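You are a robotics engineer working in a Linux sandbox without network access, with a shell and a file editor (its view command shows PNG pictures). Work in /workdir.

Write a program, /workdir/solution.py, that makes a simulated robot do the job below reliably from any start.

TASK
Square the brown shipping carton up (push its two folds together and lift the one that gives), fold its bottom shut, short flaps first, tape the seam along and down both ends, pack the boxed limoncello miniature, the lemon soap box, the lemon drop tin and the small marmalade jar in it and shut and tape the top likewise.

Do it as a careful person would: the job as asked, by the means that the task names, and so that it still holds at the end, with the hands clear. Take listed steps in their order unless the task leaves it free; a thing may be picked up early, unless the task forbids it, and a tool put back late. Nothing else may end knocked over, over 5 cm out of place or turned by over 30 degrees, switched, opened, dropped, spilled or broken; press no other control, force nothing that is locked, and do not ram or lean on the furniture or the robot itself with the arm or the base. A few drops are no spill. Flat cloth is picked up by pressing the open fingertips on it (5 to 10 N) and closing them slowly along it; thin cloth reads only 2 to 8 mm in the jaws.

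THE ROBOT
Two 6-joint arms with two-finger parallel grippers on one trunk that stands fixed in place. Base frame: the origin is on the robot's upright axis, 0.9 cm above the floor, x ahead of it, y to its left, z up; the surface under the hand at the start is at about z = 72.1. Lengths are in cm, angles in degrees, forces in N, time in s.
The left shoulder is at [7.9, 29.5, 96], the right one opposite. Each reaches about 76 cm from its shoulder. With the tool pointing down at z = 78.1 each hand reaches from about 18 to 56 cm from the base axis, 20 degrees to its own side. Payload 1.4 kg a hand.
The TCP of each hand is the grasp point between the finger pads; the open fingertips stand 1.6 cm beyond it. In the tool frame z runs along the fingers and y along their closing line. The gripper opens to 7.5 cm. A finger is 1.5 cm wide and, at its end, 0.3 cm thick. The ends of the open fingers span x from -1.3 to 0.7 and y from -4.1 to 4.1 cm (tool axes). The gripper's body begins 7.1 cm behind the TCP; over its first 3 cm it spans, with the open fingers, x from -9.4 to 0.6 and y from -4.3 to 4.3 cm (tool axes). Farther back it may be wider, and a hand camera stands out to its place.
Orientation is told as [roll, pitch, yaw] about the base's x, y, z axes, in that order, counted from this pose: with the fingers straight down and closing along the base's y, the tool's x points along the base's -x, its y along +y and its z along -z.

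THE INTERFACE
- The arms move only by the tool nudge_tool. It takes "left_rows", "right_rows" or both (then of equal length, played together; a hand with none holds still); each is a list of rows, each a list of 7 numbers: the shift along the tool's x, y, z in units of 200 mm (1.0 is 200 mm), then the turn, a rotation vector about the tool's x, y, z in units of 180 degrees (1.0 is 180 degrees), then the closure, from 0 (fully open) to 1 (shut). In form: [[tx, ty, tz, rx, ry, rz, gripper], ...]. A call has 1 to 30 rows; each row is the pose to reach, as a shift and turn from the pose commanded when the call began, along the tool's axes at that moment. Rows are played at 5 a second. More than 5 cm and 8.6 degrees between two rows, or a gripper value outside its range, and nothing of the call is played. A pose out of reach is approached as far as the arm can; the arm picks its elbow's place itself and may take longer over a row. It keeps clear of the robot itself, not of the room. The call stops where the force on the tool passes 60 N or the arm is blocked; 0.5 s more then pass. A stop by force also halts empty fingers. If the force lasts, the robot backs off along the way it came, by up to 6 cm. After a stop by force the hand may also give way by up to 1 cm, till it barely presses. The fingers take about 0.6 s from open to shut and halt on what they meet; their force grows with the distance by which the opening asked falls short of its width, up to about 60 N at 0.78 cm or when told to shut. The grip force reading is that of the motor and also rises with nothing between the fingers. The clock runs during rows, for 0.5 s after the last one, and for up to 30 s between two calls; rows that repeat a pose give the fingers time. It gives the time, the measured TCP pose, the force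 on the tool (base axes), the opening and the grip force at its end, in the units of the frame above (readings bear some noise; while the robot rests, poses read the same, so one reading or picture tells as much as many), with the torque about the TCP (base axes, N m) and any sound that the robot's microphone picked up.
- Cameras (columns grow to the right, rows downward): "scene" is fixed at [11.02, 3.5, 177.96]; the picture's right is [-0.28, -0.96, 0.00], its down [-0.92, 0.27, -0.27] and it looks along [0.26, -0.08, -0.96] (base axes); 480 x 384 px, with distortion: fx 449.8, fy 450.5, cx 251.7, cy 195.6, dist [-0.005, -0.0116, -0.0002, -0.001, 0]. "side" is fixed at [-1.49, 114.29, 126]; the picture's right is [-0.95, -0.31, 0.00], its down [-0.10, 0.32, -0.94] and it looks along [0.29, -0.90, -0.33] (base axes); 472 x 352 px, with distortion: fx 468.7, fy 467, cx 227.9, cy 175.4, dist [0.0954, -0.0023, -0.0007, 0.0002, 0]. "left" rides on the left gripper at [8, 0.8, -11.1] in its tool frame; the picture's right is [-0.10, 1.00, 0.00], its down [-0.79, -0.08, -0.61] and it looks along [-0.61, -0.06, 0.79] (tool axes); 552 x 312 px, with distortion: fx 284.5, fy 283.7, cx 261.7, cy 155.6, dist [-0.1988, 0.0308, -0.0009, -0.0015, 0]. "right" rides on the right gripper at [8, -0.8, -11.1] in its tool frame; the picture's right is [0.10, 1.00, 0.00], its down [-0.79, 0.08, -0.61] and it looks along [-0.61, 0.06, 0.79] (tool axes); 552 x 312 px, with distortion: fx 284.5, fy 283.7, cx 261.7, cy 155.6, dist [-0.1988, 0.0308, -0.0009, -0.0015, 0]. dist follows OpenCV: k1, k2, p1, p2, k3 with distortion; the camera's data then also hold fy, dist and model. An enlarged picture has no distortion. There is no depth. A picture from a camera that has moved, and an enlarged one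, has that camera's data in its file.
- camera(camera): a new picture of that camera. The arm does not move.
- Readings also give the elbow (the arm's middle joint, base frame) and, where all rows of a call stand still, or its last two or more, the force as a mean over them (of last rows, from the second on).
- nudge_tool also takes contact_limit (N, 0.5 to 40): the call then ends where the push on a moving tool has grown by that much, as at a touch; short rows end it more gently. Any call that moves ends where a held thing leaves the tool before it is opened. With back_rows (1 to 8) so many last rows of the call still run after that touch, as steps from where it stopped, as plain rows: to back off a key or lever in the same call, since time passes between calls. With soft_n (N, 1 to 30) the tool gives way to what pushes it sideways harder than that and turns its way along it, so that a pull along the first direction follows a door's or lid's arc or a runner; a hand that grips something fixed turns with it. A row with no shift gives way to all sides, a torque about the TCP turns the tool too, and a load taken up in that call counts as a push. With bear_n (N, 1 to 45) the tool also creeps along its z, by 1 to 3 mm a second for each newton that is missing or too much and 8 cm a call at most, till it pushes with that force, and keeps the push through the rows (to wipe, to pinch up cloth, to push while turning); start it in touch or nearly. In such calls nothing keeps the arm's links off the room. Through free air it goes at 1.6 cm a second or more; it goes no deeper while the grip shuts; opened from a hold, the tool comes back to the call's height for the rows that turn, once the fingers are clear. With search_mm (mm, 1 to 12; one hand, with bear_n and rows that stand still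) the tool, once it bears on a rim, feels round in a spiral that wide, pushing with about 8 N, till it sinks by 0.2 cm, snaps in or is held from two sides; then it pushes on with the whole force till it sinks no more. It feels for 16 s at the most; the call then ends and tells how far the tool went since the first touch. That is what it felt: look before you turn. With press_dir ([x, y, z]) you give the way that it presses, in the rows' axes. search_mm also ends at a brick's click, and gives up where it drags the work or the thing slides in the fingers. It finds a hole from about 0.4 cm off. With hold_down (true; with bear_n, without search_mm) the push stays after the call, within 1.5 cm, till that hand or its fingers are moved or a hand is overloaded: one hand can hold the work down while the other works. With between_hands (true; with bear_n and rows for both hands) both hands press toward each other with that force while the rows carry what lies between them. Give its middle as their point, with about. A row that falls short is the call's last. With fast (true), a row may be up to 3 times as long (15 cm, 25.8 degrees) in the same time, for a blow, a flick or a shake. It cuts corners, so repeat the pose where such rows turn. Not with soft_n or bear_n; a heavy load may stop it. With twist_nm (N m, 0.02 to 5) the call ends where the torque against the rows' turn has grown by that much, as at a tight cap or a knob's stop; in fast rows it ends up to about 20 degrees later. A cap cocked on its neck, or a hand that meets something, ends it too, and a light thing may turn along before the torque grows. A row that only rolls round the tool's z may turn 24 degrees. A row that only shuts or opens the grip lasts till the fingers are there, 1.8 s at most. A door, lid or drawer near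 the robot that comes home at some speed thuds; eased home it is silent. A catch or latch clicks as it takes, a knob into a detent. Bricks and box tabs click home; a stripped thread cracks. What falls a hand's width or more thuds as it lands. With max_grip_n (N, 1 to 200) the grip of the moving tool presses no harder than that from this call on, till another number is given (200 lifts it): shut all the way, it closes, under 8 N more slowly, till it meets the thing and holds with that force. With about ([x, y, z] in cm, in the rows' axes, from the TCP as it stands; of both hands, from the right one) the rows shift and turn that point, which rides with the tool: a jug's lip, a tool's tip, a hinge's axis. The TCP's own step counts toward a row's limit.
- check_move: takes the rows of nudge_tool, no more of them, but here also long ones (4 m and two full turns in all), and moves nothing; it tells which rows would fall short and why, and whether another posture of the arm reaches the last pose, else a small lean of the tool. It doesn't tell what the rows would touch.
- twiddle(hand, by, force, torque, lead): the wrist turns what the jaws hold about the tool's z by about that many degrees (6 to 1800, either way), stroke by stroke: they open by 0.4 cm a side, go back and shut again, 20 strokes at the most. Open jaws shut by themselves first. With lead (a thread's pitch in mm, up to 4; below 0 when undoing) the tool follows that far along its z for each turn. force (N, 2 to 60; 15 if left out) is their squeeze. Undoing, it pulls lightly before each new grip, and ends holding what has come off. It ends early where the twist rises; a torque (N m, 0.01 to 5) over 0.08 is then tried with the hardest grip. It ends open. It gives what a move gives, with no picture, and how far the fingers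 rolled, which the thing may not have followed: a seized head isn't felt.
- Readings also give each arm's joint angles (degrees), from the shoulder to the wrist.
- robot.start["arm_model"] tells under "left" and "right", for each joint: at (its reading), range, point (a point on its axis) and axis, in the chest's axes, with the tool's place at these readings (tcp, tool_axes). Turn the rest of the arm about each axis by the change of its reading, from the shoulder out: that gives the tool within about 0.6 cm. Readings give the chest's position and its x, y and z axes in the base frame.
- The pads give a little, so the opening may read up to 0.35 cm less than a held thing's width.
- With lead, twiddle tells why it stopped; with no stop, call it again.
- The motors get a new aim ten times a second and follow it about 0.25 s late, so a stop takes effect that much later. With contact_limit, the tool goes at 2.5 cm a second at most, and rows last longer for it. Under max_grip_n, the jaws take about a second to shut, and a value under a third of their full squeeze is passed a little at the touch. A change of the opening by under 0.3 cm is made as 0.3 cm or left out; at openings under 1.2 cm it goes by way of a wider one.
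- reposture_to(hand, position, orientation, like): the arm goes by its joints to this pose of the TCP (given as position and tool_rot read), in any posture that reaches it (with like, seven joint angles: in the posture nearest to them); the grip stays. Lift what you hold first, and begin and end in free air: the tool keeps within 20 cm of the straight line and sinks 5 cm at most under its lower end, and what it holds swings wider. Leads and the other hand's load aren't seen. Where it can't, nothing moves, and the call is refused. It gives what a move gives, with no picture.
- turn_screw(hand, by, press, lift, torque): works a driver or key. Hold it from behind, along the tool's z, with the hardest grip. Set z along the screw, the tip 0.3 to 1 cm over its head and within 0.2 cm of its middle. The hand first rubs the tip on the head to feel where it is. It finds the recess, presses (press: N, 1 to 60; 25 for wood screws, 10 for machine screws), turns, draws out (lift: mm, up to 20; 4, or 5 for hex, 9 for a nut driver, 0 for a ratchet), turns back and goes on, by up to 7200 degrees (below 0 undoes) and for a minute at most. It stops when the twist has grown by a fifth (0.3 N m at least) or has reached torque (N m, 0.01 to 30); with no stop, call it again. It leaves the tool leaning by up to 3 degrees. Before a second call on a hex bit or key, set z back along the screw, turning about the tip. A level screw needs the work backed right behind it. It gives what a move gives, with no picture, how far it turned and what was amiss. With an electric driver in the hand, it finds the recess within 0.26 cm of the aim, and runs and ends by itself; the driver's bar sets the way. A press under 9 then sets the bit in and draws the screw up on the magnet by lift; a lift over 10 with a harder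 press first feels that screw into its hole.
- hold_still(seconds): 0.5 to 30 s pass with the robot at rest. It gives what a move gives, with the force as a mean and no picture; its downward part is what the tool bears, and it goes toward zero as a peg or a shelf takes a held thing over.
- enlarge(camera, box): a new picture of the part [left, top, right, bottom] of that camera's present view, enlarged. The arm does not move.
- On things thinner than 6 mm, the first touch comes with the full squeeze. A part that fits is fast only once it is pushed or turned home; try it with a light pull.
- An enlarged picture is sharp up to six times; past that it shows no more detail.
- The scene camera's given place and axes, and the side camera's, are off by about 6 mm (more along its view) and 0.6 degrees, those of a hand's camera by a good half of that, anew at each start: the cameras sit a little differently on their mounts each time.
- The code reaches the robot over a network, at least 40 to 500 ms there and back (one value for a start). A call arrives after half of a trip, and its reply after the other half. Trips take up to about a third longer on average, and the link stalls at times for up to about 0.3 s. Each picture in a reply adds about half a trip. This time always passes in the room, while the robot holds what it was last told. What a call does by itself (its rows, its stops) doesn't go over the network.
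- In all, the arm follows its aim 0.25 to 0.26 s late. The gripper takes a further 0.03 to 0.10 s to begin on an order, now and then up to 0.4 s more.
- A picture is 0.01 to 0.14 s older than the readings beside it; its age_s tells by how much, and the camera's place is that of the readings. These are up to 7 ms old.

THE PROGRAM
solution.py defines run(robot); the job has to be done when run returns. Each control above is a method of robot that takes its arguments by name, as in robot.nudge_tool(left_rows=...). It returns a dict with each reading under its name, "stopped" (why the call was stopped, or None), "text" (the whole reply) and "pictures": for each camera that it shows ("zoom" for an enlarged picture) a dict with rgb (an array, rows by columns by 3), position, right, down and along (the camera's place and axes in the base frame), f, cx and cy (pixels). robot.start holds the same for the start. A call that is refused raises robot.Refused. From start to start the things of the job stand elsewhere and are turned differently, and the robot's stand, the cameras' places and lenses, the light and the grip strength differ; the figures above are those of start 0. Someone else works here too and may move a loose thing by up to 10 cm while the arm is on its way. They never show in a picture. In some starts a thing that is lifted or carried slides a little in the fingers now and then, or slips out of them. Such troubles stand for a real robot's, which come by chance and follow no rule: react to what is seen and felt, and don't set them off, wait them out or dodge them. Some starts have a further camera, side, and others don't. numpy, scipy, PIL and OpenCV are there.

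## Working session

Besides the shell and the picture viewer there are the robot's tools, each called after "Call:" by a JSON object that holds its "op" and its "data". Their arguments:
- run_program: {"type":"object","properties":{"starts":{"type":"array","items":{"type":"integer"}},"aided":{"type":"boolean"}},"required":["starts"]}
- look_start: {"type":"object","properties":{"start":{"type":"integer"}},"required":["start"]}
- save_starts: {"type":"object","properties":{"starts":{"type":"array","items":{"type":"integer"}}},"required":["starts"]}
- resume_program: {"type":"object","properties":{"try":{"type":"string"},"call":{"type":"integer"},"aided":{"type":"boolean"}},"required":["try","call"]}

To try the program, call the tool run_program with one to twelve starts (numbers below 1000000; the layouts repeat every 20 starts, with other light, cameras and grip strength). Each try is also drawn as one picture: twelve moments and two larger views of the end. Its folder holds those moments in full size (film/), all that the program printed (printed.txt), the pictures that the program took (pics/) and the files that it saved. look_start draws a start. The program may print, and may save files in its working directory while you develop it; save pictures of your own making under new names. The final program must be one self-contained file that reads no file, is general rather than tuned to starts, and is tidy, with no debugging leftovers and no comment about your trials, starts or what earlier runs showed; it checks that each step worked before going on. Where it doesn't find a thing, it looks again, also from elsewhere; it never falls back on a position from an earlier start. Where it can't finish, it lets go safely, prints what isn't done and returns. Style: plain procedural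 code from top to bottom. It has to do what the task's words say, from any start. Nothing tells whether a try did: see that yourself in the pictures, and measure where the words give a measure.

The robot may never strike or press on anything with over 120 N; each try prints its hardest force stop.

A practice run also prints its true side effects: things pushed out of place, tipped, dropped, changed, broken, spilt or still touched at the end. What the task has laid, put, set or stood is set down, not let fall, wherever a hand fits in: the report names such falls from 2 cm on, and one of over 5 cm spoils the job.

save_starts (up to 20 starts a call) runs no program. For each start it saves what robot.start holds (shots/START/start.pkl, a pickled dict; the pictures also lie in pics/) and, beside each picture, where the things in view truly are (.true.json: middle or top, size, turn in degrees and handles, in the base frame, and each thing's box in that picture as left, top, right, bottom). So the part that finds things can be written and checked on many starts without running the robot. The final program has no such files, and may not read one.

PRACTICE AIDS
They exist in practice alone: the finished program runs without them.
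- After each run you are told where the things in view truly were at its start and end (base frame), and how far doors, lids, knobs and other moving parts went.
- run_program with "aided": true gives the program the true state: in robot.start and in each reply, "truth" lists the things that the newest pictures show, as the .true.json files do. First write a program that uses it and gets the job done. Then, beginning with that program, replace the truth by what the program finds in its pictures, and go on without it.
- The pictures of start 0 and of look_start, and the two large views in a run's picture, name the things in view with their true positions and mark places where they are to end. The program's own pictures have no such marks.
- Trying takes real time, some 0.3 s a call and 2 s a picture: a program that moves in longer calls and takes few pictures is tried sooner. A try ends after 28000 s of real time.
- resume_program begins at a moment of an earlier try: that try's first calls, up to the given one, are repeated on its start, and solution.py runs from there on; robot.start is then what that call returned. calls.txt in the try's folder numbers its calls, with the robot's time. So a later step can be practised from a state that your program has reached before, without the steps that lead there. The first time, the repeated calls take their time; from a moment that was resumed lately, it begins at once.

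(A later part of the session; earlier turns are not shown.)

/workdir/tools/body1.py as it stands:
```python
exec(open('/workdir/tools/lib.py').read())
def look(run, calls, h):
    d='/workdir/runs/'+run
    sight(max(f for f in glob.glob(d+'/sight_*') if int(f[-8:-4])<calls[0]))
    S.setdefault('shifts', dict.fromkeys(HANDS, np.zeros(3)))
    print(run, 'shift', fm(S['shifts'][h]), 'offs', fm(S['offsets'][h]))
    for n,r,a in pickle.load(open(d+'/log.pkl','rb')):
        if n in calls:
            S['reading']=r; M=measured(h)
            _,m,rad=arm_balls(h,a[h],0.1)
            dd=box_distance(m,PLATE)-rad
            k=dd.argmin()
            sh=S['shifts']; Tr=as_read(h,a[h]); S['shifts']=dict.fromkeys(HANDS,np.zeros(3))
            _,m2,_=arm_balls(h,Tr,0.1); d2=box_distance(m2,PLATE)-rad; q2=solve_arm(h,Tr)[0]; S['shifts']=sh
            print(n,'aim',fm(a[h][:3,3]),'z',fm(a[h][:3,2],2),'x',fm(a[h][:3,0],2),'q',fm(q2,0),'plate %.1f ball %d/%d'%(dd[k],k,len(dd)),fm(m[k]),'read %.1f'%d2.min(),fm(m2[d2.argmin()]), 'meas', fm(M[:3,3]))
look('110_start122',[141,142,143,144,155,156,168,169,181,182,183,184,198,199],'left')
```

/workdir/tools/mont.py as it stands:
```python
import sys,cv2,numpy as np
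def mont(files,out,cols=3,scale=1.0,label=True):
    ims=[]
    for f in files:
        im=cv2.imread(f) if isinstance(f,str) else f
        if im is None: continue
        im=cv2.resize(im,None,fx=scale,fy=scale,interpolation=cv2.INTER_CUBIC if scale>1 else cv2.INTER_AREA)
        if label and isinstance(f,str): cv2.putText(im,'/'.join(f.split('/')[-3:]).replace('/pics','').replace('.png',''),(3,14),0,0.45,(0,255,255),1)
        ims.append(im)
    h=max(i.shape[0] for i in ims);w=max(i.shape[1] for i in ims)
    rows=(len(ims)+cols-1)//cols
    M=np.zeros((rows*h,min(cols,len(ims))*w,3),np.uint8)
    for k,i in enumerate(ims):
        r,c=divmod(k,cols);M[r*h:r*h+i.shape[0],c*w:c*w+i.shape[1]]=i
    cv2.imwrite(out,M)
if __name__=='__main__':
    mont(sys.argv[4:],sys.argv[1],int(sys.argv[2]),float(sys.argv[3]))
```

```bash
cd /workdir && ls runs/110_start122 | head -40; cat tools/lib.py; sed -n 120,230p src/dev.py; cat exp/all.py
```

```text
calls.txt
ck_1.pkl
film
film.png
log.pkl
log.txt
pics
printed.txt
sight_0141.pkl
sight_0154.pkl
sight_0167.pkl
sight_0180.pkl
sight_0197.pkl
sight_0210.pkl
solution.py
import sys,os
sys.path.insert(0,'/workdir/tools')
from mont import mont
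for _p in os.environ.get('PARTS','base plan see spot find survey square handle tape close pack dev').split(): exec(compile(open(f'/workdir/src/{_p}.py').read(),_p,'exec'))
def draw(view,boxes,camera=None,im=None,col=None):
    im=view['rgb'][:,:,::-1].astype(np.uint8).copy() if im is None else im
    camera=view['pose'] if camera is None else camera
    w,l,n,c=edge_marks(view,camera,boxes)
    if len(w):
        for p,k in zip(project(view,mark_places(boxes,w,l),camera)[0],np.abs(c).argmax(1)): cv2.circle(im,tuple((p*8).round().astype(int)),6,col or [(0,0,255),(0,255,0),(255,0,0)][k],-1,cv2.LINE_AA,3)
    cv2.drawContours(im,cv2.findContours(view['hidden'],cv2.RETR_LIST,cv2.CHAIN_APPROX_NONE)[0],-1,(255,255,0),1)
    return im
class Rb:
    def __init__(s,st): s.start=st
def load(s):
    st=pickle.load(open(f'/workdir/shots/{s}/start.pkl','rb')); begin(Rb(st)); S['table']=72.7; return st
def ck(f,s=15):
    load(s); c=pickle.load(open('/workdir/runs/'+f,'rb')); S.update(c[0]); TRUTH.clear(); TRUTH.update(c[1])
def refresh(v):
    v['rgb']=v['rgb'].astype(np.float32); soft=np.log(cv2.GaussianBlur(v['rgb'],(0,0),0.6)+8)
    v['warmth'],v['light']=soft[...,0]-soft[...,2],soft[...,:2].mean(-1)
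    if v['owner']=='scene': paint(v['hidden'], v, at(PLATE[0], CUBE * (PLATE[1] + 0.5)))
    return v
def survey_of(s):
    load(s); V,T,K,z=pickle.load(open(f'/workdir/runs/0{68 if s<12 else 69}_start{s}/survey.pkl','rb'))
    for v in V.values(): refresh(v)
    L=pickle.load(open('/workdir/tools/lay.pkl','rb'))[s]
    return V,{**L['T'],**T},L
def mapim(a):
    a=np.asarray(a)
    if a.dtype==bool: a=a*255
    a=np.clip(a,0,255).astype(np.uint8)
    a=np.dstack([a]*3) if a.ndim==2 else a[:,:,::-1]
    return a[::-1,::-1].copy()
def mp(p): return (int(MAP.shape[1]-1-(p[1]-MAP[0,0,1])/MAP_CELL),int(MAP.shape[0]-1-(p[0]-MAP[0,0,0])/MAP_CELL))
import glob
def sight(f):
    load(15); V,args,s,T,n=pickle.load(open(f,'rb')); S.update(s); TRUTH.clear(); TRUTH.update(T); S['robot'].n=n
    return [refresh(v) for v in V],args
    n = max(t['call'] for k, t in TRUTH.items() if k.startswith('carton ') and 'now' in t)
    seen = {k: t for k, t in TRUTH.items() if t['call'] == n and k.startswith('carton') and 'centre' in t and 'leaflet' not in k}
    folds = {tuple(k.split()[1:3]): t['now'] for k, t in TRUTH.items() if k.endswith('flap')}
    key = lambda k: 'front' if k == 'carton' else k.split()[1] if k.endswith('wall') else tuple(k.split()[1:3])
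    def res(x):
        P = panels(pose(x[:3], from_rotvec(x[3:6])), x[6], folds); r = []
        for k, t in seen.items():
            r += list(P[key(k)][0][:3, 3] - t['centre'])
            if k.endswith('flap'): r += list(8 * (P[key(k)][0][:3, 0] * ENDS[key(k)[1]] - t['axis']))
            if k.endswith('wall'): r += [x[6] - (180 - t['now'] if 'back' in k else t['now'])]
        return np.array(r)
    c = np.mean([t['centre'] for t in seen.values()], 0); best = None
    for R in Rotation.create_group('O'):
        s = optimize.least_squares(res, np.r_[c, np.degrees(R.as_rotvec()), 60], max_nfev=40)
        if best is None or s.cost < best.cost: best = s
        if best.cost < 0.3: break
    x = best.x; K = pose(x[:3], from_rotvec(x[3:6]))
    if 'carton' not in S: S['things']['carton'] = list(panels(K, x[6], folds).values())
    if tag is not None:
        print('[%d] %s carton' % (S['robot'].n, tag), fm(x[:3]), 'e az %.0f z %.2f' % (heading(K[:3, 0]), K[2, 0]), 'fz %.2f nz %.2f' % (K[2, 1], K[2, 2]), 'ang %.1f' % x[6], 'cost %.2f' % best.cost if best.cost > .3 else '',
              ' '.join('%s%s=%.0f' % (key(k)[0][0], key(k)[1][0], t['now']) for k, t in seen.items() if k.endswith('flap') and abs(t['now']) > 1))
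    return K, x[6], folds


def shot(centre=None, radius=24, cam='side'):
    if centre is None: centre = np.mean([b[0][:3, 3] for b in S['things']['carton']], 0)
    if TRUTH and S.get('verbose', 0) > 1: peek(cam if cam in S['cams'] else 'scene', centre, radius)


def true_things():
    S['table'] = TRUTH['carton']['foot_top_z'][0] if 'carton' in TRUTH else TRUTH['carton left wall']['centre'][2] - 0.8
    for k, t in TRUTH.items():
        if 'size' in t and 'centre' in t and k != 'carton': S['things'][k] = [(pose(t['centre'], rot(UP, t['yaw'])), np.array(t['size']) / 2)]
    S['verbose'] = True


def dbg(tag, hand, spot=TIP, C=np.eye(4), end='\n'):
    print(tag, hand[0], fm(at(inv(C) @ measured(hand), spot), 2 if tag else 1) + fm(force(hand), 0), end=end)


def dbg_choice(hand, path, settings):
    if S.get('verbose', 0) > 2:
        room, free = clearance(hand, path, **settings)
        print('   choose', hand[0], 'free %.1f@%d room %.0f' % (free.min(), free.argmin(), room.min()), 'z', fm(path[-1, :3, 2], 2), 'q', fm(solve_arm(hand, path[-1])[0], 0))


def fl():
    return ' '.join('%s%s=%.0f' % (k.split()[1][0], k.split()[2][0], t['now']) for k, t in sorted(TRUTH.items()) if k.endswith('flap') and abs(t['now']) > 2 and t['call'] >= S['robot'].n - 1)


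def inspect(hand, target, normal, far=(18, 30)):
    q = np.random.default_rng(0).uniform((-60, -30, 25, -80, 10, -110), (85, 90, 160, 80, 170, 110), (400000, 6))
    T = tool_pose(hand, q)
    sight = target - T[:, :3, 3] - T[:, :3, :3] @ vec(8, 0, -11.1)
    d = np.linalg.norm(sight, axis=1)
    good = ((T[:, :3, :3] @ unit((-0.42, 0, 0.9)) * sight).sum(1) > 0.985 * d) & (d > far[0]) & (d < far[1])
    T, m = T[good], -(sight @ normal / d)[good]
    m[clearance(hand, T)[1] < 3.5] = -9
    travel(hand, T[np.argmax(m)], 7.5); cv2.imwrite('leg_%04d.png' % S['robot'].n, look(hand)['rgb'][:, :, ::-1])


def limit(hand, T, opening, boxes):
    _, m, r = arm_balls(hand, T, opening, S["held"][hand])
    d = {k: box_distance(m, b) - r for k, b in boxes.items()}
    return ' '.join('%s:%d=%.1f' % (k if isinstance(k, str) else k[0] + k[1][0].upper(), d[k].argmin() - PALM, d[k].min()) for k in sorted(d, key=lambda k: d[k].min())[:3])


TRUE_NAME = {'limoncello': 'boxed limoncello miniature', 'soap box': 'lemon soap box', 'tin': 'lemon drop tin', 'jar': 'small marmalade jar'}


def true_good(name, say=False):
    if not TRUTH: return
    t = TRUTH[TRUE_NAME[name]]
    G = pose(vec(*t['centre'][:2], t['foot_top_z'][0]) + S.get('bias', 0), rot(UP, t['yaw']))
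    if say: print('   true', name, fm(G[:3, 3]), 'in carton', fm(at(inv(S['carton']), G[:3, 3])), 'tilt', t['tilt'], 'age', S['robot'].n - t['call'])
    return G


def slim(view):
    return {k: (v.astype(np.uint8) if k == 'rgb' else v) for k, v in view.items() if k not in ('warmth', 'light')}


def keep_sight(views, *args):
    pickle.dump(([slim(v) for v in views], args, {k: v for k, v in S.items() if k not in ('robot', 'whole', 'reading')}, TRUTH, S['robot'].n), open('sight_%04d.pkl' % S['robot'].n, 'wb'))


def keep_close(view, name, before, score, G):
    pickle.dump((slim(view), name, before, TRUTH, S['table']), open('close_%04d.pkl' % S['robot'].n, 'wb'))
    print('   close', name, '%.2f' % score, fm(G[:2, 3] - before[:2, 3]), '%.0f' % apart(G, before)[1])


def dbg_sight(flaps, share, wide):
    import sys
    line = '[%d] %s: %s a%.0f %s sh%.2f%s' % (S['robot'].n, S.pop('did', sys._getframe(2).f_code.co_name), fm(carton_place(), 0), S['angle'], fm([S['folds'][f] for f in flaps], 0) if flaps else '', share, ' WIDE%d' % wide * int(wide > 0))
    if TRUTH:
        K, angle, folds = true_carton(); S.setdefault('bias', S['carton'][:3, 3] - K[:3, 3]); d, a = apart(shifted(K, S['bias']), S['carton'])
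        line += ' | a%.0f %s' % (angle, ' '.join('%s%s=%.0f' % (f[0][0], f[1][0], v) for f, v in sorted(folds.items()) if f in flaps or abs(v - S['folds'].get(f, 0)) > 3)) + (' OFF %.1f %.0f' % (d, a)) * int(d > 1 or a > 3)
    print(line)


def whence(e):
    import traceback
    return '   FAILED [%d] ' % S['robot'].n + ' < '.join('%s:%d' % (f.name, f.lineno) for f in traceback.extract_tb(e.__traceback__)[:0:-1])


def look_at_legs(end):
    if not S.get('legs'): return
    for hand, s in (('left', -1), ('right', 1)):
        try:
            inspect(hand, seam_point(end, s * 11, -3), s * S['carton'][:3, 0], (15, 30)); park(hand)
        except Failed: pass
#use base plan see spot find survey square handle tape close pack main dev
whole_job = run
SEE_LEGS = True
def run(robot):
    import sys, contextlib
    with open('log.txt', 'w', buffering=1) as f, contextlib.redirect_stdout(f):
        try: whole_job(robot)
        except Exception as e: print('CRASH', repr(e), whence(e))
    lines = open('log.txt').read().split('\n')
    print('\n'.join(l[:150] for l in lines if l.startswith(('Trouble', 'CRASH', 'Not done', 'The carton'))))
```

```bash
cd /workdir && sed -i 's/int(f\[-8:-4\])<calls\[0\]/int(f[-8:-4])<=calls[0]/' tools/body1.py && cat >> tools/body1.py <<'EOF'
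look('110_start137',[779,780,781,782,820,821,822],'right')
EOF
python3 tools/body1.py; cat src/pack.py
```

```text
110_start122 shift (1.1 -0.0 -0.2) offs (-0.1 0.9 -1.1 3.8 -0.0 -1.3)
142 aim (32.2 -15.0 76.2) z (0.32 -0.75 -0.57) x (0.69 0.60 -0.41) q (65 45 121 -45 88 -60) plate 4.0 ball 57/61 (21.3 0.4 91.8) read 3.6 (20.8 -13.7 83.5) meas (32.3 -15.0 76.5)
143 aim (29.6 -11.0 64.2) z (0.18 -0.53 -0.83) x (0.60 0.73 -0.33) q (65 59 111 -28 87 -58) plate 1.9 ball 57/61 (22.1 -1.7 85.6) read 0.7 (20.8 -1.6 86.4) meas (33.4 -18.5 73.1)
144 aim (33.4 -18.5 73.1) z (0.31 -0.75 -0.58) x (0.68 0.60 -0.41) q (65 54 108 -42 88 -60) plate 3.4 ball 57/61 (22.7 -3.2 89.0) read 2.7 (21.4 -3.0 89.7) meas (33.9 -18.6 73.7)
155 aim (32.4 -15.8 76.3) z (0.42 -0.70 -0.57) x (0.47 0.71 -0.53) q (67 46 116 -41 96 -45) plate 4.3 ball 57/61 (20.9 -1.7 92.4) read 3.8 (22.1 -7.3 89.4) meas (32.7 -15.9 76.7)
156 aim (30.3 -11.9 64.5) z (0.28 -0.49 -0.82) x (0.38 0.85 -0.37) q (66 60 106 -25 93 -43) plate 2.1 ball 57/61 (22.2 -3.6 85.9) read 0.9 (21.0 -3.5 86.7) meas (33.9 -19.0 73.1)
168 aim (32.8 -16.0 76.2) z (0.40 -0.71 -0.57) x (0.61 0.68 -0.41) q (67 47 116 -42 95 -55) plate 3.8 ball 57/61 (20.9 -1.6 91.8) read 3.5 (22.2 -7.2 88.8) meas (33.0 -16.0 76.6)
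169 aim (30.6 -12.1 64.2) z (0.26 -0.50 -0.83) x (0.54 0.79 -0.30) q (66 61 106 -26 92 -53) plate 1.9 ball 57/61 (22.1 -3.5 85.4) read 0.7 (20.9 -3.3 86.1) meas (34.4 -19.2 73.1)
181 aim (33.2 -16.2 76.2) z (0.39 -0.72 -0.57) x (0.62 0.66 -0.41) q (66 47 116 -42 93 -56) plate 4.1 ball 57/61 (21.4 -1.6 91.8) read 4.0 (20.1 -1.3 92.5) meas (33.2 -16.1 76.6)
182 aim (30.9 -12.2 64.0) z (0.25 -0.50 -0.83) x (0.55 0.78 -0.30) q (65 62 105 -25 91 -54) plate 2.4 ball 57/61 (22.6 -3.5 85.3) read 1.1 (21.3 -3.4 86.1) meas (34.6 -19.3 72.9)
183 aim (30.9 -12.2 64.0) z (0.25 -0.50 -0.83) x (0.55 0.78 -0.30) q (65 62 105 -25 91 -54) plate 2.4 ball 57/61 (22.6 -3.5 85.3) read 1.1 (21.3 -3.4 86.1) meas (34.6 -19.3 72.9)
184 aim (30.3 -17.7 67.7) z (0.22 -0.66 -0.72) x (0.62 0.66 -0.42) q (67 60 103 -32 87 -55) plate 1.8 ball 57/61 (21.9 -4.9 86.8) read 0.9 (20.6 -4.7 87.6) meas (34.4 -19.5 72.9)
198 aim (33.0 -15.7 76.6) z (0.47 -0.61 -0.64) x (0.61 0.75 -0.26) q (69 46 111 -31 102 -58) plate 3.7 ball 60/61 (22.5 -9.0 88.5) read 3.3 (21.3 -9.0 89.6) meas (33.3 -15.5 76.9)
199 aim (31.3 -11.9 64.9) z (0.32 -0.40 -0.86) x (0.57 0.80 -0.17) q (67 61 101 -17 98 -57) plate 1.9 ball 57/61 (22.0 -5.3 86.4) read 0.8 (20.8 -5.2 87.1) meas (34.7 -18.5 73.1)
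110_start137 shift (0.9 0.3 -0.2) offs (-0.1 -0.4 0.3 2.1 2.4 4.0)
779 aim (25.6 17.4 81.4) z (-0.20 0.22 -0.96) x (0.36 -0.89 -0.28) q (67 63 44 63 72 -49) plate 6.7 ball 40/61 (21.1 21.8 91.5) read 6.1 (22.3 22.1 88.7) meas (25.1 17.3 81.3)
780 aim (26.1 17.6 79.0) z (-0.19 0.22 -0.96) x (0.35 -0.89 -0.28) q (66 65 46 59 72 -49) plate 5.5 ball 40/61 (21.6 21.9 89.1) read 5.0 (20.4 22.0 89.8) meas (25.5 17.6 79.1)
781 aim (25.6 15.8 74.0) z (-0.26 0.07 -0.96) x (0.34 -0.93 -0.16) q (66 81 26 73 72 -49) plate 4.5 ball 40/61 (21.7 21.7 83.6) read 3.3 (20.5 21.8 84.2) meas (25.3 17.2 77.2)
782 aim (25.3 17.2 77.2) z (-0.24 0.15 -0.96) x (0.34 -0.91 -0.23) q (67 73 34 68 71 -49) plate 4.3 ball 40/61 (21.2 22.3 87.1) read 3.4 (20.0 22.4 87.8) meas (25.2 17.2 77.4)
820 aim (24.8 17.2 78.8) z (-0.22 0.18 -0.96) x (0.31 -0.92 -0.24) q (67 67 43 62 72 -46) plate 4.6 ball 40/61 (20.8 22.2 88.8) read 4.1 (19.5 22.3 89.5) meas (25.0 17.0 79.0)
821 aim (24.6 17.1 75.2) z (-0.23 0.14 -0.96) x (0.30 -0.93 -0.21) q (67 74 37 64 72 -45) plate 3.6 ball 40/61 (20.8 22.6 85.1) read 2.4 (19.6 22.7 85.8) meas (24.8 17.0 77.6)
822 aim (24.8 17.0 77.6) z (-0.22 0.17 -0.96) x (0.30 -0.92 -0.23) q (67 69 42 62 72 -45) plate 4.0 ball 40/61 (20.8 22.2 87.5) read 3.3 (19.6 22.4 88.2) meas (24.8 17.0 77.6)
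# ---------------------------------------------------------------- packing

BERTHS = {'limoncello': (-2.6, -4.0), 'soap box': (-5.5, 1.3), 'jar': (1.9, 1.3), 'tin': (-5.0, 1.0)}
STURDY = ('jar', 'tin')
PITCHES, TILTS = np.arange(-54, 37, 6), np.arange(-20, 21, 5)


def berth(name):
    """Where in the carton a thing is to lie; the end under the right flap stays free, so that this flap can be creased."""
    K, (along, across) = S['carton'], BERTHS[name]
    level = S['sizes']['soap box'][2] if name == 'tin' else 0
    return pose(at(K, (along, BOARD + level - HEIGHT / 2, across)), rot(UP, heading(K[:3, 0])))


def over_carton(point, margin):
    return (np.abs(at(inv(S['carton']), point)[::2]) < vec(LENGTH, WIDTH) / 2 + margin).all()


def raised(hand, T, rises):
    """Tool poses so far straight above each of these."""
    above = pose(T[..., None, :3, 3] + np.outer(rises, UP), T[..., None, :3, :3])
    return np.where((np.array(rises) > 1)[:, None, None], eased(hand, above), above)


def holds(hand, name, places, pitches, tilts, rises, opening):
    """For each of these poses of a thing and each pitch of the fingers: the merit of the best hold on it, and its tool pose."""
    length, width, height = S['sizes'][name]
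    grid = np.stack(np.meshgrid(pitches, tilts, range(0, 360, 15 if length == width else 180), indexing='ij'), -1).reshape(-1, 3)
    R = FINGERS_DOWN @ Rotation.from_euler('yxz', grid, degrees=True).as_matrix()
    tip = np.maximum(min(height - 2.8, 1.3), 0.6 + np.abs(R[:, 2, 1]) * opening / 2)
    overlap = height - tip - np.abs(R[:, 2, 1]) * width / 2
    liking = 3 * np.minimum(overlap - 1.8, 0) - np.abs(grid[:, 0] - 15) / 200 + np.minimum(grid[:, 0] + 20, 0) / 12
    liking -= (grid[:, 1] / 10) ** 2 if opening == FULL_GAP else np.abs(grid[:, 1]) / 20
    T = np.array(places)[:, None] @ pose(np.outer(tip, UP) - R @ TIP + (R @ vec(0.5, 0, 1.1)) * vec(1, 1, 0), R)
    merit = merits(hand, raised(hand, T.reshape(-1, 4, 4), rises), enough=1.5, opening=opening, boxes=boxes_but(name), touching=True, partner=False)
    merit = (merit.reshape(T.shape[:2]) + liking).reshape(len(places), len(pitches), -1)
    return merit.max(2), np.take_along_axis(T.reshape(*merit.shape, 4, 4), merit.argmax(2)[..., None, None, None], 2)[:, :, 0]


def best_transfer(hand, name, places, bonus=0.0):
    """The best way for a hand to take a thing to one of these places: merit, the place, and the tool poses at both ends."""
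    takes, starts = holds(hand, name, [S['poses'][name]], PITCHES, TILTS, (0, 3, 7), FULL_GAP)
    many = len(places) > 1
    able = np.argsort(-takes[0])[:4 if many else None]
    puts, ends = holds(hand, name, places, PITCHES[able], (-10, 0, 10) if many else TILTS, (0, 5, 10), S['sizes'][name][1] + 1)
    merit = np.minimum(takes[:, able], puts) + 0.2 * (takes[:, able] + puts) + np.reshape(bonus, (-1, 1))
    i, k = np.unravel_index(merit.argmax(), merit.shape)
    if S.get('verbose'): print('  ', name, hand, 'take %.1f put %.1f pitch %d' % (takes[0, able[k]], puts[i, k], PITCHES[able[k]]))  #dev
    return merit[i, k], places[i], starts[0, able[k]], ends[i, k]


def staging_places(name):
    """Free places for a thing, and how well the right hand could pack it from each."""
    length, width, _ = S['sizes'][name]
    spots = grid_of(range(24, 60, 3), range(-24, 12, 3), range(0, 1 if length == width else 180, 20))
    spots = spots[(np.linalg.norm(spots[:, :2] - FEET['right'][:2], axis=1) < 53) & (np.linalg.norm(spots[:, :2] - FEET['left'][:2], axis=1) < 64)]
    places, rim = bench_pose(spots), outline(-S['sizes'][name] / 2, S['sizes'][name] / 2)
    room = room_for(places, rim, -1, name, 'board')
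    board, half = S['things']['board'][0]
    off_board = box_distance(np.array([at(G, rim) for G in places]), (board, half + 9 * UP))
    places[:, :3, 3] = [underlay(G[:3, 3]) for G in places]
    free = (room > 1.5) & ((off_board.min(1) > 1.5) | (off_board.max(1) < -0.5))
    pitches = PITCHES[np.argsort(-holds('right', name, [berth(name)], PITCHES, TILTS, (0, 5, 10), width + 1)[0][0])[:3]]
    ease = holds('right', name, places[free], pitches, [0], (0, 7), FULL_GAP)[0].max(1) + 0.1 * np.minimum(room[free], 4)
    best = np.argsort(-ease)[:150]
    return places[free][best], 2 * np.minimum(ease[best] - 1.6, 0)


def set_down(hand, name, place, T):
    way = raised(hand, T, (19, 14, 10, 7, 4.5, 2, 0.6, -0.1) if over_carton(place[:3, 3], 0) else (6, 2, 0.6, -0.1))
    if name == 'jar' and over_carton(place[:3, 3], 0):
        way[:-2, :3, 3] += S['carton'][:3, 0]
    travel(hand, way[0])
    follow(**{hand: way})
    print('gap %.2f' % gap(hand), end=' '); dbg('at', hand, TIP, place)  #dev
    note_thing(name, place)
    release(hand, gap(hand) + 1.2, way[-3::-1])


def squeeze(hand, width):
    """Closes on a light box again and again, each time a hair further, since the force limit alone is passed at the touch."""
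    gently = {'max_grip_n': 4.5}
    for opening in np.arange(1.11 * width + 3.2 * abs(measured(hand)[2, 1]), 0.9 * width, -0.055):
        grip(1, gently, **{hand: opening + 0.55})
        grip(1, **{hand: opening})
        if grip_force(hand) > 1.6:
            break
    grip(3, gently, **{hand: 0})


def transfer(hand, name, place, start, end, wary):
    """Takes a thing up and sets it down elsewhere; tells whether it did."""
    (length, width, height), G = S['sizes'][name], S['poses'][name]
    travel(hand, eased(hand, shifted(start, 4 * UP) @ pose((0, 0, -4))), FULL_GAP)
    if not see_close(hand, name) and wary:
        return False
    start, G = S['poses'][name] @ inv(G) @ start, S['poses'][name]
    follow(**{hand: raised(hand, start, (6, 3.5, 0, 0))})
    if name in STURDY:
        grip(wait=7, options={'max_grip_n': 12}, **{hand: 0})
    else:
        squeeze(hand, width)
    print('   grip %.2f/%.0f' % (gap(hand), grip_force(hand)), end=' '); dbg('at', hand, TIP, S['poses'][name], ' ')  #dev
    if not 0.75 < gap(hand) / width < 1.2 + 0.3 * (name in STURDY):
        release(hand, FULL_GAP, raised(hand, start, (3, 7)))
        return False
    del S['things'][name]
    S['taken'] = hand, name, G, start
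    S['held'][hand] = np.array([(*at(inv(start) @ G, (x * (length - width) / 2, 0, height / 2)), 0.6 * width) for x in (-1, 0, 1)])
    move(speed=8, **{hand: list(raised(hand, start, (3, 7)))})
    set_down(hand, name, place, end)
    return True


def shoves(name):
    """For each way to push a thing low on its side: the thing's poses, and the places of the fingertip."""
    G, size = S['poses'][name], S['sizes'][name]
    for turn in range(0, 360, 30 if size[0] == size[1] else 90):
        F, (depth, span) = G @ pose(R=rot(UP, turn)), size[:2] if turn % 180 == 0 else size[1::-1]
        for offset, distance in itertools.product([0.01] + [span / 2 - 1.4, 1.4 - span / 2] * int(span > 7), (2.5, 4, 6)):
            pivot = -size[:2] @ size[:2] / 14.5 / offset
            way = [turned(F, at(F, (0, pivot, 0)), UP, math.degrees(t * distance / (pivot - offset))) for t in (0, 0, 0, 0.5, 1, 1)]
            yield np.array(way) @ inv(F) @ G, [at(T, (-depth / 2 - off, offset, z)) for T, off, z in zip(way, (1.4, 1.4, 0.3, 0.3, 0.3, 1), (6, 1, 1, 1, 1, 6))]


def shove(name):
    """A fingertip pushes or turns a thing, if it can be taken better after that; tells whether it did."""
    size, (ways, points) = S['sizes'][name], map(np.array, zip(*shoves(name)))
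    places = np.array([ways[0, 0], *ways[:, -1]])
    ease = np.max([np.maximum(holds(hand, name, places, PITCHES, TILTS, (0, 7), FULL_GAP)[0].max(1),
                              -np.linalg.norm(places[:, :3, 3] - FEET[hand], axis=1) / 3) for hand in HANDS], 0)
    gain = ease[1:] - ease[0] + np.minimum(room_for(ways[:, -1], outline(-size / 2, size / 2), -1, name, 'board') - 0.5, 0)
    turns, plans = slanted(range(0, 360, 15), range(8, 66, 8), range(0, 360, 30)), []
    for i, hand in itertools.product(np.argsort(-gain)[:10], HANDS):
        paths = placed(points[i], turns)
        k, merit = choose(hand, paths, gain[i], 1, opening=0.1, touching=True, partner=False, boxes=boxes_but(name) + [(ways[i] @ pose(size * UP / 2), size / 2)])
        plans.append((merit, hand, paths[k], ways[i, -1]))
    merit, hand, path, goal = max(plans, key=lambda plan: plan[0])
    print('   shove', name, hand, '%.1f' % merit, fm(goal[:2, 3] - ways[0, 0, :2, 3]), '%.0f' % apart(goal, ways[0, 0])[1])  #dev
    if merit < 1.6:
        return False
    travel(hand, path[0], 0.1)
    follow(4, **{hand: path[1:]})
    note_thing(name, goal)
    return True


def find_fallen(name):
    """Finds a thing that has slipped out of a hand; tells whether it lies in the carton."""
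    hand = S['taken'][0]
    below = at(measured(hand), TIP)
    release(hand, S['sizes'][name][1] + 1.2, raised(hand, measured(hand), (3, 6)))
    if over_carton(below, -2):
        return True
    note_thing(name, pose(underlay(below)))
    try:
        see_thing(name, 28)
    except Failed:
        if not over_carton(below, 5):
            raise
        return True
    return False


def pack_thing(name):
    """The right hand packs a thing; if it can't take it well where it lies, the thing is first laid elsewhere."""
    for attempt in range(8):
        see_carton()
        for neighbour in (good for good in GOODS if good in S['poses'] and good != name):
            glance_at(neighbour)
        see_thing(name)
        hand, (merit, *plan) = 'right', best_transfer('right', name, [berth(name)])
        direct = merit > -0.1 - 0.3 * attempt
        if not direct:
            places, ease = staging_places(name)
            hand, (merit, *plan) = max(((h, best_transfer(h, name, places, ease)) for h in HANDS), key=lambda way: way[1][0])
        try:
            if merit < -0.8 - 0.3 * attempt and shove(name):
                continue
            if transfer(hand, name, *plan, attempt < 3) and direct:
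                look('right'); true_good(name, True)  #dev
                return
        except Slipped:
            if find_fallen(name):
                return
    raise Failed('the %s cannot be packed' % name)


def pack_goods():
    stand_carton('top')
    flaps = [(wall, 'top') for wall in SHORT]
    for _ in range(2):
        if max(S['folds'].get(flap, 0) for flap in flaps) > -12:
            push_flaps(SHORT, 'top', -55)
            see_carton(flaps=flaps)
    shift_carton('top', free_place(vec(43, -28, -80), (4, 4, 8)))
    for name in BERTHS:
        if name in S['poses']:
            pack_thing(name)
            S['poses'].pop(name)
            S['things'].pop(name, None)
```

```bash
cd /workdir && grep -n "pack_thing\|limonc\|soap\|grip\|seek\|shove\|tin\|jar" runs/110_start137/log.txt | cut -c1-200 | head -50; ls runs/110_start137 | grep -v sight | head -40; cat src/survey.py
```

```text
32:   gun grip 2.17
44:[573] pack_thing: (41 -23 -75) a88  sh0.65 | a88 
45:   limoncello right take -2.3 put -4.0 pitch -36
46:   limoncello left take 0.3 put 2.0 pitch -6
47:   limoncello right take -1.5 put 1.0 pitch -30
48:   close limoncello 0.70 (-0.1 -0.2) 0
49:   grip 4.45/6 at l (-0.45 -1.79 2.73)(1 0 23)    [587] stopped in row 5 (left hand): the held thing left the tool; the commanded pose is now the measured one
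50:[594] pack_thing: (41 -23 -75) a88  sh0.64 | a88 
51:   limoncello right take -2.3 put -4.0 pitch -36
52:   limoncello left take 0.3 put 2.0 pitch -6
53:   limoncello right take -0.8 put 1.6 pitch -24
54:   close limoncello 0.73 (-0.2 -0.1) 0
55:   grip 5.59/8 at l (-0.36 -1.28 2.67)(1 1 24) [613] pack_thing: (41 -23 -75) a88  sh0.64 | a88 
56:   limoncello right take -2.3 put -4.0 pitch -36
57:   limoncello left take 0.3 put 2.0 pitch -6
58:   limoncello right take -0.7 put 1.6 pitch -24
59:   close limoncello 0.74 (-0.2 -0.2) 0
60:   grip 5.93/9 at l (-0.50 -1.05 2.68)(2 2 25) [632] pack_thing: (41 -23 -75) a88  sh0.64 | a88 
61:   limoncello right take -2.3 put -4.0 pitch -36
62:   limoncello left take 0.3 put 2.0 pitch -6
63:   limoncello right take -0.7 put 1.6 pitch -24
64:   close limoncello 0.74 (-0.2 -0.2) 3
65:   grip 6.12/3 at l (-0.43 -1.11 2.66)(2 2 26) [651] pack_thing: (41 -23 -75) a88  sh0.64 | a88 
66:   limoncello right take -0.5 put -2.3 pitch -18
67:   limoncello left take 0.3 put 2.0 pitch -6
68:   limoncello right take -0.5 put 1.9 pitch -18
69:   close limoncello 0.76 (-0.2 -0.2) 0
70:   grip 5.93/7 at l (-0.49 -1.14 2.68)(2 2 24) [670] pack_thing: (41 -23 -75) a88  sh0.63 | a88 
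71:   limoncello right take -0.2 put -2.3 pitch -18
72:   limoncello left take 0.3 put 2.0 pitch -6
73:   limoncello right take -0.2 put 1.9 pitch -18
74:   close limoncello 0.75 (-0.2 -0.2) 0
75:   grip 6.08/6 at l (-0.40 -1.11 2.64)(2 1 27) [689] pack_thing: (41 -23 -75) a88  sh0.63 | a88 
76:   limoncello right take -0.1 put -2.3 pitch -18
77:   limoncello left take 0.3 put 2.0 pitch -6
78:   limoncello right take -0.1 put 1.9 pitch -18
79:   close limoncello 0.71 (-0.2 -0.2) 3
80:   grip 6.00/7 at l (-0.36 -1.11 2.67)(2 2 27) [708] pack_thing: (41 -23 -75) a88  sh0.64 | a88 
81:   limoncello right take -0.1 put -2.3 pitch -18
82:   limoncello left take 0.3 put 2.0 pitch -6
83:   limoncello right take -0.1 put 1.9 pitch -18
84:   close limoncello 0.72 (-0.2 -0.2) 3
85:   grip 5.97/8 at l (-0.54 -1.12 2.68)(4 2 27) Trouble: the limoncello cannot be packed
86:   FAILED [724] pack_thing:2330 < pack_goods:2343
88:[734] pack_thing: (41 -23 -75) a88  sh0.63 | a88 
89:   limoncello right take -0.1 put -2.2 pitch -18
90:   limoncello left take 0.3 put 2.0 pitch -6
91:   limoncello right take -0.1 put 1.9 pitch -18
92:   close limoncello 0.71 (-0.2 -0.2) 3
93:   grip 5.85/5 at l (-0.41 -1.21 2.67)(3 2 26) [753] pack_thing: (41 -23 -75) a88  sh0.62 | a88 
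calls.txt
ck_1.pkl
ck_2.pkl
ck_3.pkl
ck_4.pkl
close_0409.pkl
close_0426.pkl
close_0579.pkl
close_0600.pkl
close_0619.pkl
close_0638.pkl
close_0657.pkl
close_0676.pkl
close_0695.pkl
close_0714.pkl
close_0740.pkl
close_0759.pkl
close_0778.pkl
close_0799.pkl
close_0818.pkl
close_0839.pkl
close_0858.pkl
close_0877.pkl
close_0896.pkl
close_0915.pkl
film
film.png
leg_0487.png
leg_0491.png
log.pkl
log.txt
pics
printed.txt
solution.py
# ---------------------------------------------------------------- what is where

BULK = {'gun': [(pose((0, 0, 2.9)), (5, 5, 2.9)), (pose((8, -4.5, 2.9)), (3.8, 2.8, 2.9)), (pose((-12.3, -2.75, 2.9)), (6.5, 1.4, 1.8))],
        'board': [(pose(), (9.5, 14, 0.85))], 'leaflet': [(pose(SHEET_SLOPE @ (0, 15, -5), SHEET_SLOPE), (21, 15, 6))]}
ALIKE = {'flat carton': 0.45, 'gun': 0.55, **dict.fromkeys(GOODS, 0.58)}


def note_carton(K, angle, folds=None):
    S['carton'], S['angle'] = K, angle
    S['folds'] = S['folds'] if folds is None else folds
    S['things']['carton'] = list(panels(K, angle, S['folds']).values())


def note_thing(name, G):
    """G is the thing's pose on what it lies on."""
    S['poses'][name], bulk = G, BULK.get(name) or [(pose(S['sizes'][name] * UP / 2), S['sizes'][name] / 2)]
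    S['things'][name] = [(G @ T, vec(*half)) for T, half in bulk]


def boxes_but(*names):
    return [box for name, thing in S['things'].items() if name not in names for box in thing]


def on_bench(p):
    return vec(*p[:2], S['table'])


def underlay(p):
    """The point of the board or else of the bench that lies under a point."""
    p = on_bench(p)
    return p + sum(box[1] * UP for box in S['things'].get('board', ()) if box_distance(p, box) < 0)


def views_on(middle, radius):
    """Views of a place, one after the other: the scene camera's, then those of the hands from several sides."""
    park(*HANDS)
    yield look('scene', middle, radius)
    for hand in sorted(HANDS, key=lambda h: -SIDE[h] * middle[1]):
        for T in viewpoints(hand, middle, 3):
            yield look_from(hand, T)
        park(hand)


def apart_from(view, name):
    """The view, with the other known things that might be mistaken for this one hidden."""
    hidden = view['hidden'].copy()
    for T, half in boxes_but(name, 'board', 'leaflet', 'carton' if name == 'flat carton' else None):
        paint(hidden, view, at(T, CUBE * half))
    return {**view, 'hidden': hidden}


def seek(name, middle, reach, views=()):
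    """The pose of a thing that is within reach of a point. New views are taken till one shows it well, or several agree on it."""
    middle, finds = np.array(middle), []
    for view in itertools.chain(views, views_on(middle, reach + 8)):
        score, G, parts = spot(apart_from(view, name), name, [middle], reach)
        hidden = sample(view['hidden'], project(view, at(G, [points.mean(0) for _, points in parts]))[0], 1)
        if S.get('verbose', 0) > (score > ALIKE[name] and parts is LOOKS[name][1] and view['owner'] == 'scene'): print('   seek', name, view['owner'], '%.2f' % score, fm(G[:3, 3]), '%.0f' % heading(G[:3, 0]), hidden.sum(), len(parts))  #dev
        expected = name != 'gun' or (name in S['poses'] and apart(G, S['poses'][name])[1] < 20)
        if not hidden[0] or (expected and not hidden[-1]):
            finds.append((score, G, parts))
            agreeing = [find for find in finds if apart(find[1], G)[0] < 2]
            score, G, parts = max(agreeing, key=lambda find: find[0])
            if score > ALIKE[name] - 0.05 * min(len(agreeing) - 1, 3):
                S['sizes'][name] = np.ptp(parts[0][1], axis=0).round(2)
                park(*HANDS)
                return G
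        elif score > ALIKE[name]:
            middle[:] = G[:3, 3]
    raise Failed('the %s is not to be seen' % name)


def see_thing(name, reach=15):
    """Finds a thing again, on the board or on the bench."""
    G = seek(name, underlay(S['poses'][name][:3, 3]), reach)
    under = underlay(G[:3, 3])
    note_thing(name, G if abs(G[2, 3] - under[2]) < 0.3 else seek(name, under, 3))


def glance_at(name):
    """Notes where a thing lies now, if the scene camera shows it."""
    middle = underlay(S['poses'][name][:3, 3])
    score, G, _ = spot(apart_from(look('scene', middle, 23), name), name, [middle], 15)
    if score > ALIKE[name]:
        note_thing(name, pose(underlay(G[:3, 3]), G[:3, :3]))


def see_close(hand, name):
    """The hand's camera looks at the thing that it is about to take; tells whether this lies about where it was."""
    before, view = S['poses'][name], look(hand)
    score, G, _ = spot(apart_from(view, name), name, [before[:3, 3]], 11)
    keep_close(view, name, before, score, G)  #dev
    distance, angle = apart(G, before)
    there = distance < 1.8 and (score > 0.48 if name in GOODS else score > 0.3 and (angle < 25 or score < 0.5))
    if there and name in GOODS:
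        note_thing(name, pose(G[:3, 3], before[:3, :3]))
    return there


def see_flat_carton(middle, reach, height_spread=0.01):
    """Finds the flat carton; its size in the picture tells the bench's height."""
    G = seek('flat carton', middle, reach)
    view = look('scene', G[:3, 3])
    found = fit_edges(lambda v: (list(panels(lying(*v[:3], FLAT_ANGLE, v[3]), FLAT_ANGLE).values()), [view['pose']]),
                      (*G[:2, 3], heading(G[:3, 0]), S['table']), (1, 1, 3, height_spread), [view], (20, 8, 3, 2))[0]
    S['table'] = found[3]
    note_carton(lying(*found[:3], FLAT_ANGLE, found[3]), FLAT_ANGLE)
    return view


def see_bench_edge(view):
    """The line that best parts the grey bench top from what is in front of it: its normal and distance."""
    seen = from_above(view, view['hidden'], S['table'], 1) == 0
    tint = from_above(view, tints(view['rgb']), S['table'])
    tint -= np.median(tint[seen & (np.abs(MAP[..., :2] - (52, -30)) < (18, 35)).all(-1)], 0)
    grey = (np.abs(tint[..., 1:].sum(-1)) < 0.15) & (np.abs(tint[..., 1]) < 0.08) & (tint[..., 0] > -0.25)
    near = (np.abs(MAP[..., :2] - (25, -22)) < (25, 42)).all(-1)
    votes, lines = np.where(seen, 2.0 * grey - 1, -0.02)[near], []
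    for yaw in range(-40, 41):
        counts, steps = np.histogram(MAP[near] @ -toward(yaw), 160, (-80, 0), weights=votes)
        lines.append((counts.cumsum().max(), yaw, -steps[1 + counts.cumsum().argmax()]))
    return toward(max(lines)[1]), max(lines)[2]


def survey():
    """Finds all that lies round the flat carton."""
    park(*HANDS)
    view, middle = look(), on_bench(S['carton'][:3, 3])
    for box in S['things']['carton']:
        paint(view['hidden'], view, at(box[0], CUBE * box[1]))
    score, G, _ = spot(view, 'leaflet', [on_bench((x, y)) for x in (58, 74, 90) for y in range(-52, 30, 16)], 12, range(-140, -39, 8))
    if S.get('verbose', 0) > (score > 0.35): print('   leaflet %.2f' % score, fm(G[:3, 3]), '%.0f' % heading(G[:3, 0]))  #dev
    if score > 0.3:
        note_thing('leaflet', G)
    note_thing('gun', seek('gun', middle - (0, 35, 0), 42, [view]))
    beside = seek('soap box', middle + (0, 35, 0.85), 38, [view])[:3, 3]
    views = [look('scene', beside, 30)]
    for name in GOODS:
        note_thing(name, seek(name, beside, 27, views))
        paint(view['hidden'], view, at(S['poses'][name], 1.2 * LOOKS[name][1][0][1]))
    note_thing('board', spot(view, 'board', [on_bench(np.mean([S['poses'][name][:3, 3] for name in GOODS], 0))], 9)[1])
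    paint(view['hidden'], view, at(S['poses']['board'], LOOKS['board'][1][0][1]))
    S['edge'] = see_bench_edge(view)


def outline(low, high, z=0.5):
    """Points along the sides of a rectangle."""
    return np.array([(x, y, z) for i, x in enumerate(np.linspace(low[0], high[0], 11)) for k, y in enumerate(np.linspace(low[1], high[1], 9))
                     if i in (0, 10) or k in (0, 8)])


def room_for(places, points, overhang, *ignored):
    """How far these points of a thing keep from the other things, and from hanging so far over the bench's edge, at each place."""
    points = places[..., None, :3, 3] + points @ np.swapaxes(places[..., :3, :3], -1, -2)
    free = points @ S['edge'][0] - S['edge'][1] + overhang
    for box in boxes_but(*ignored) + [PLATE]:
        free = np.minimum(free, box_distance(points, box))
    return free.min(-1)


def grid_of(*values):
    return np.stack(np.meshgrid(*values, indexing='ij'), -1).reshape(-1, len(values)).astype(float)


def bench_pose(place):
    """The pose for a place (x, y, yaw) on the bench, or a stack of them."""
    place = np.asarray(place, float)
    R = Rotation.from_euler('z', place[..., 2:].reshape(-1, 1), degrees=True).as_matrix().reshape(place.shape + (3,))
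    return pose(place * (1, 1, 0) + S['table'] * UP, R)
```

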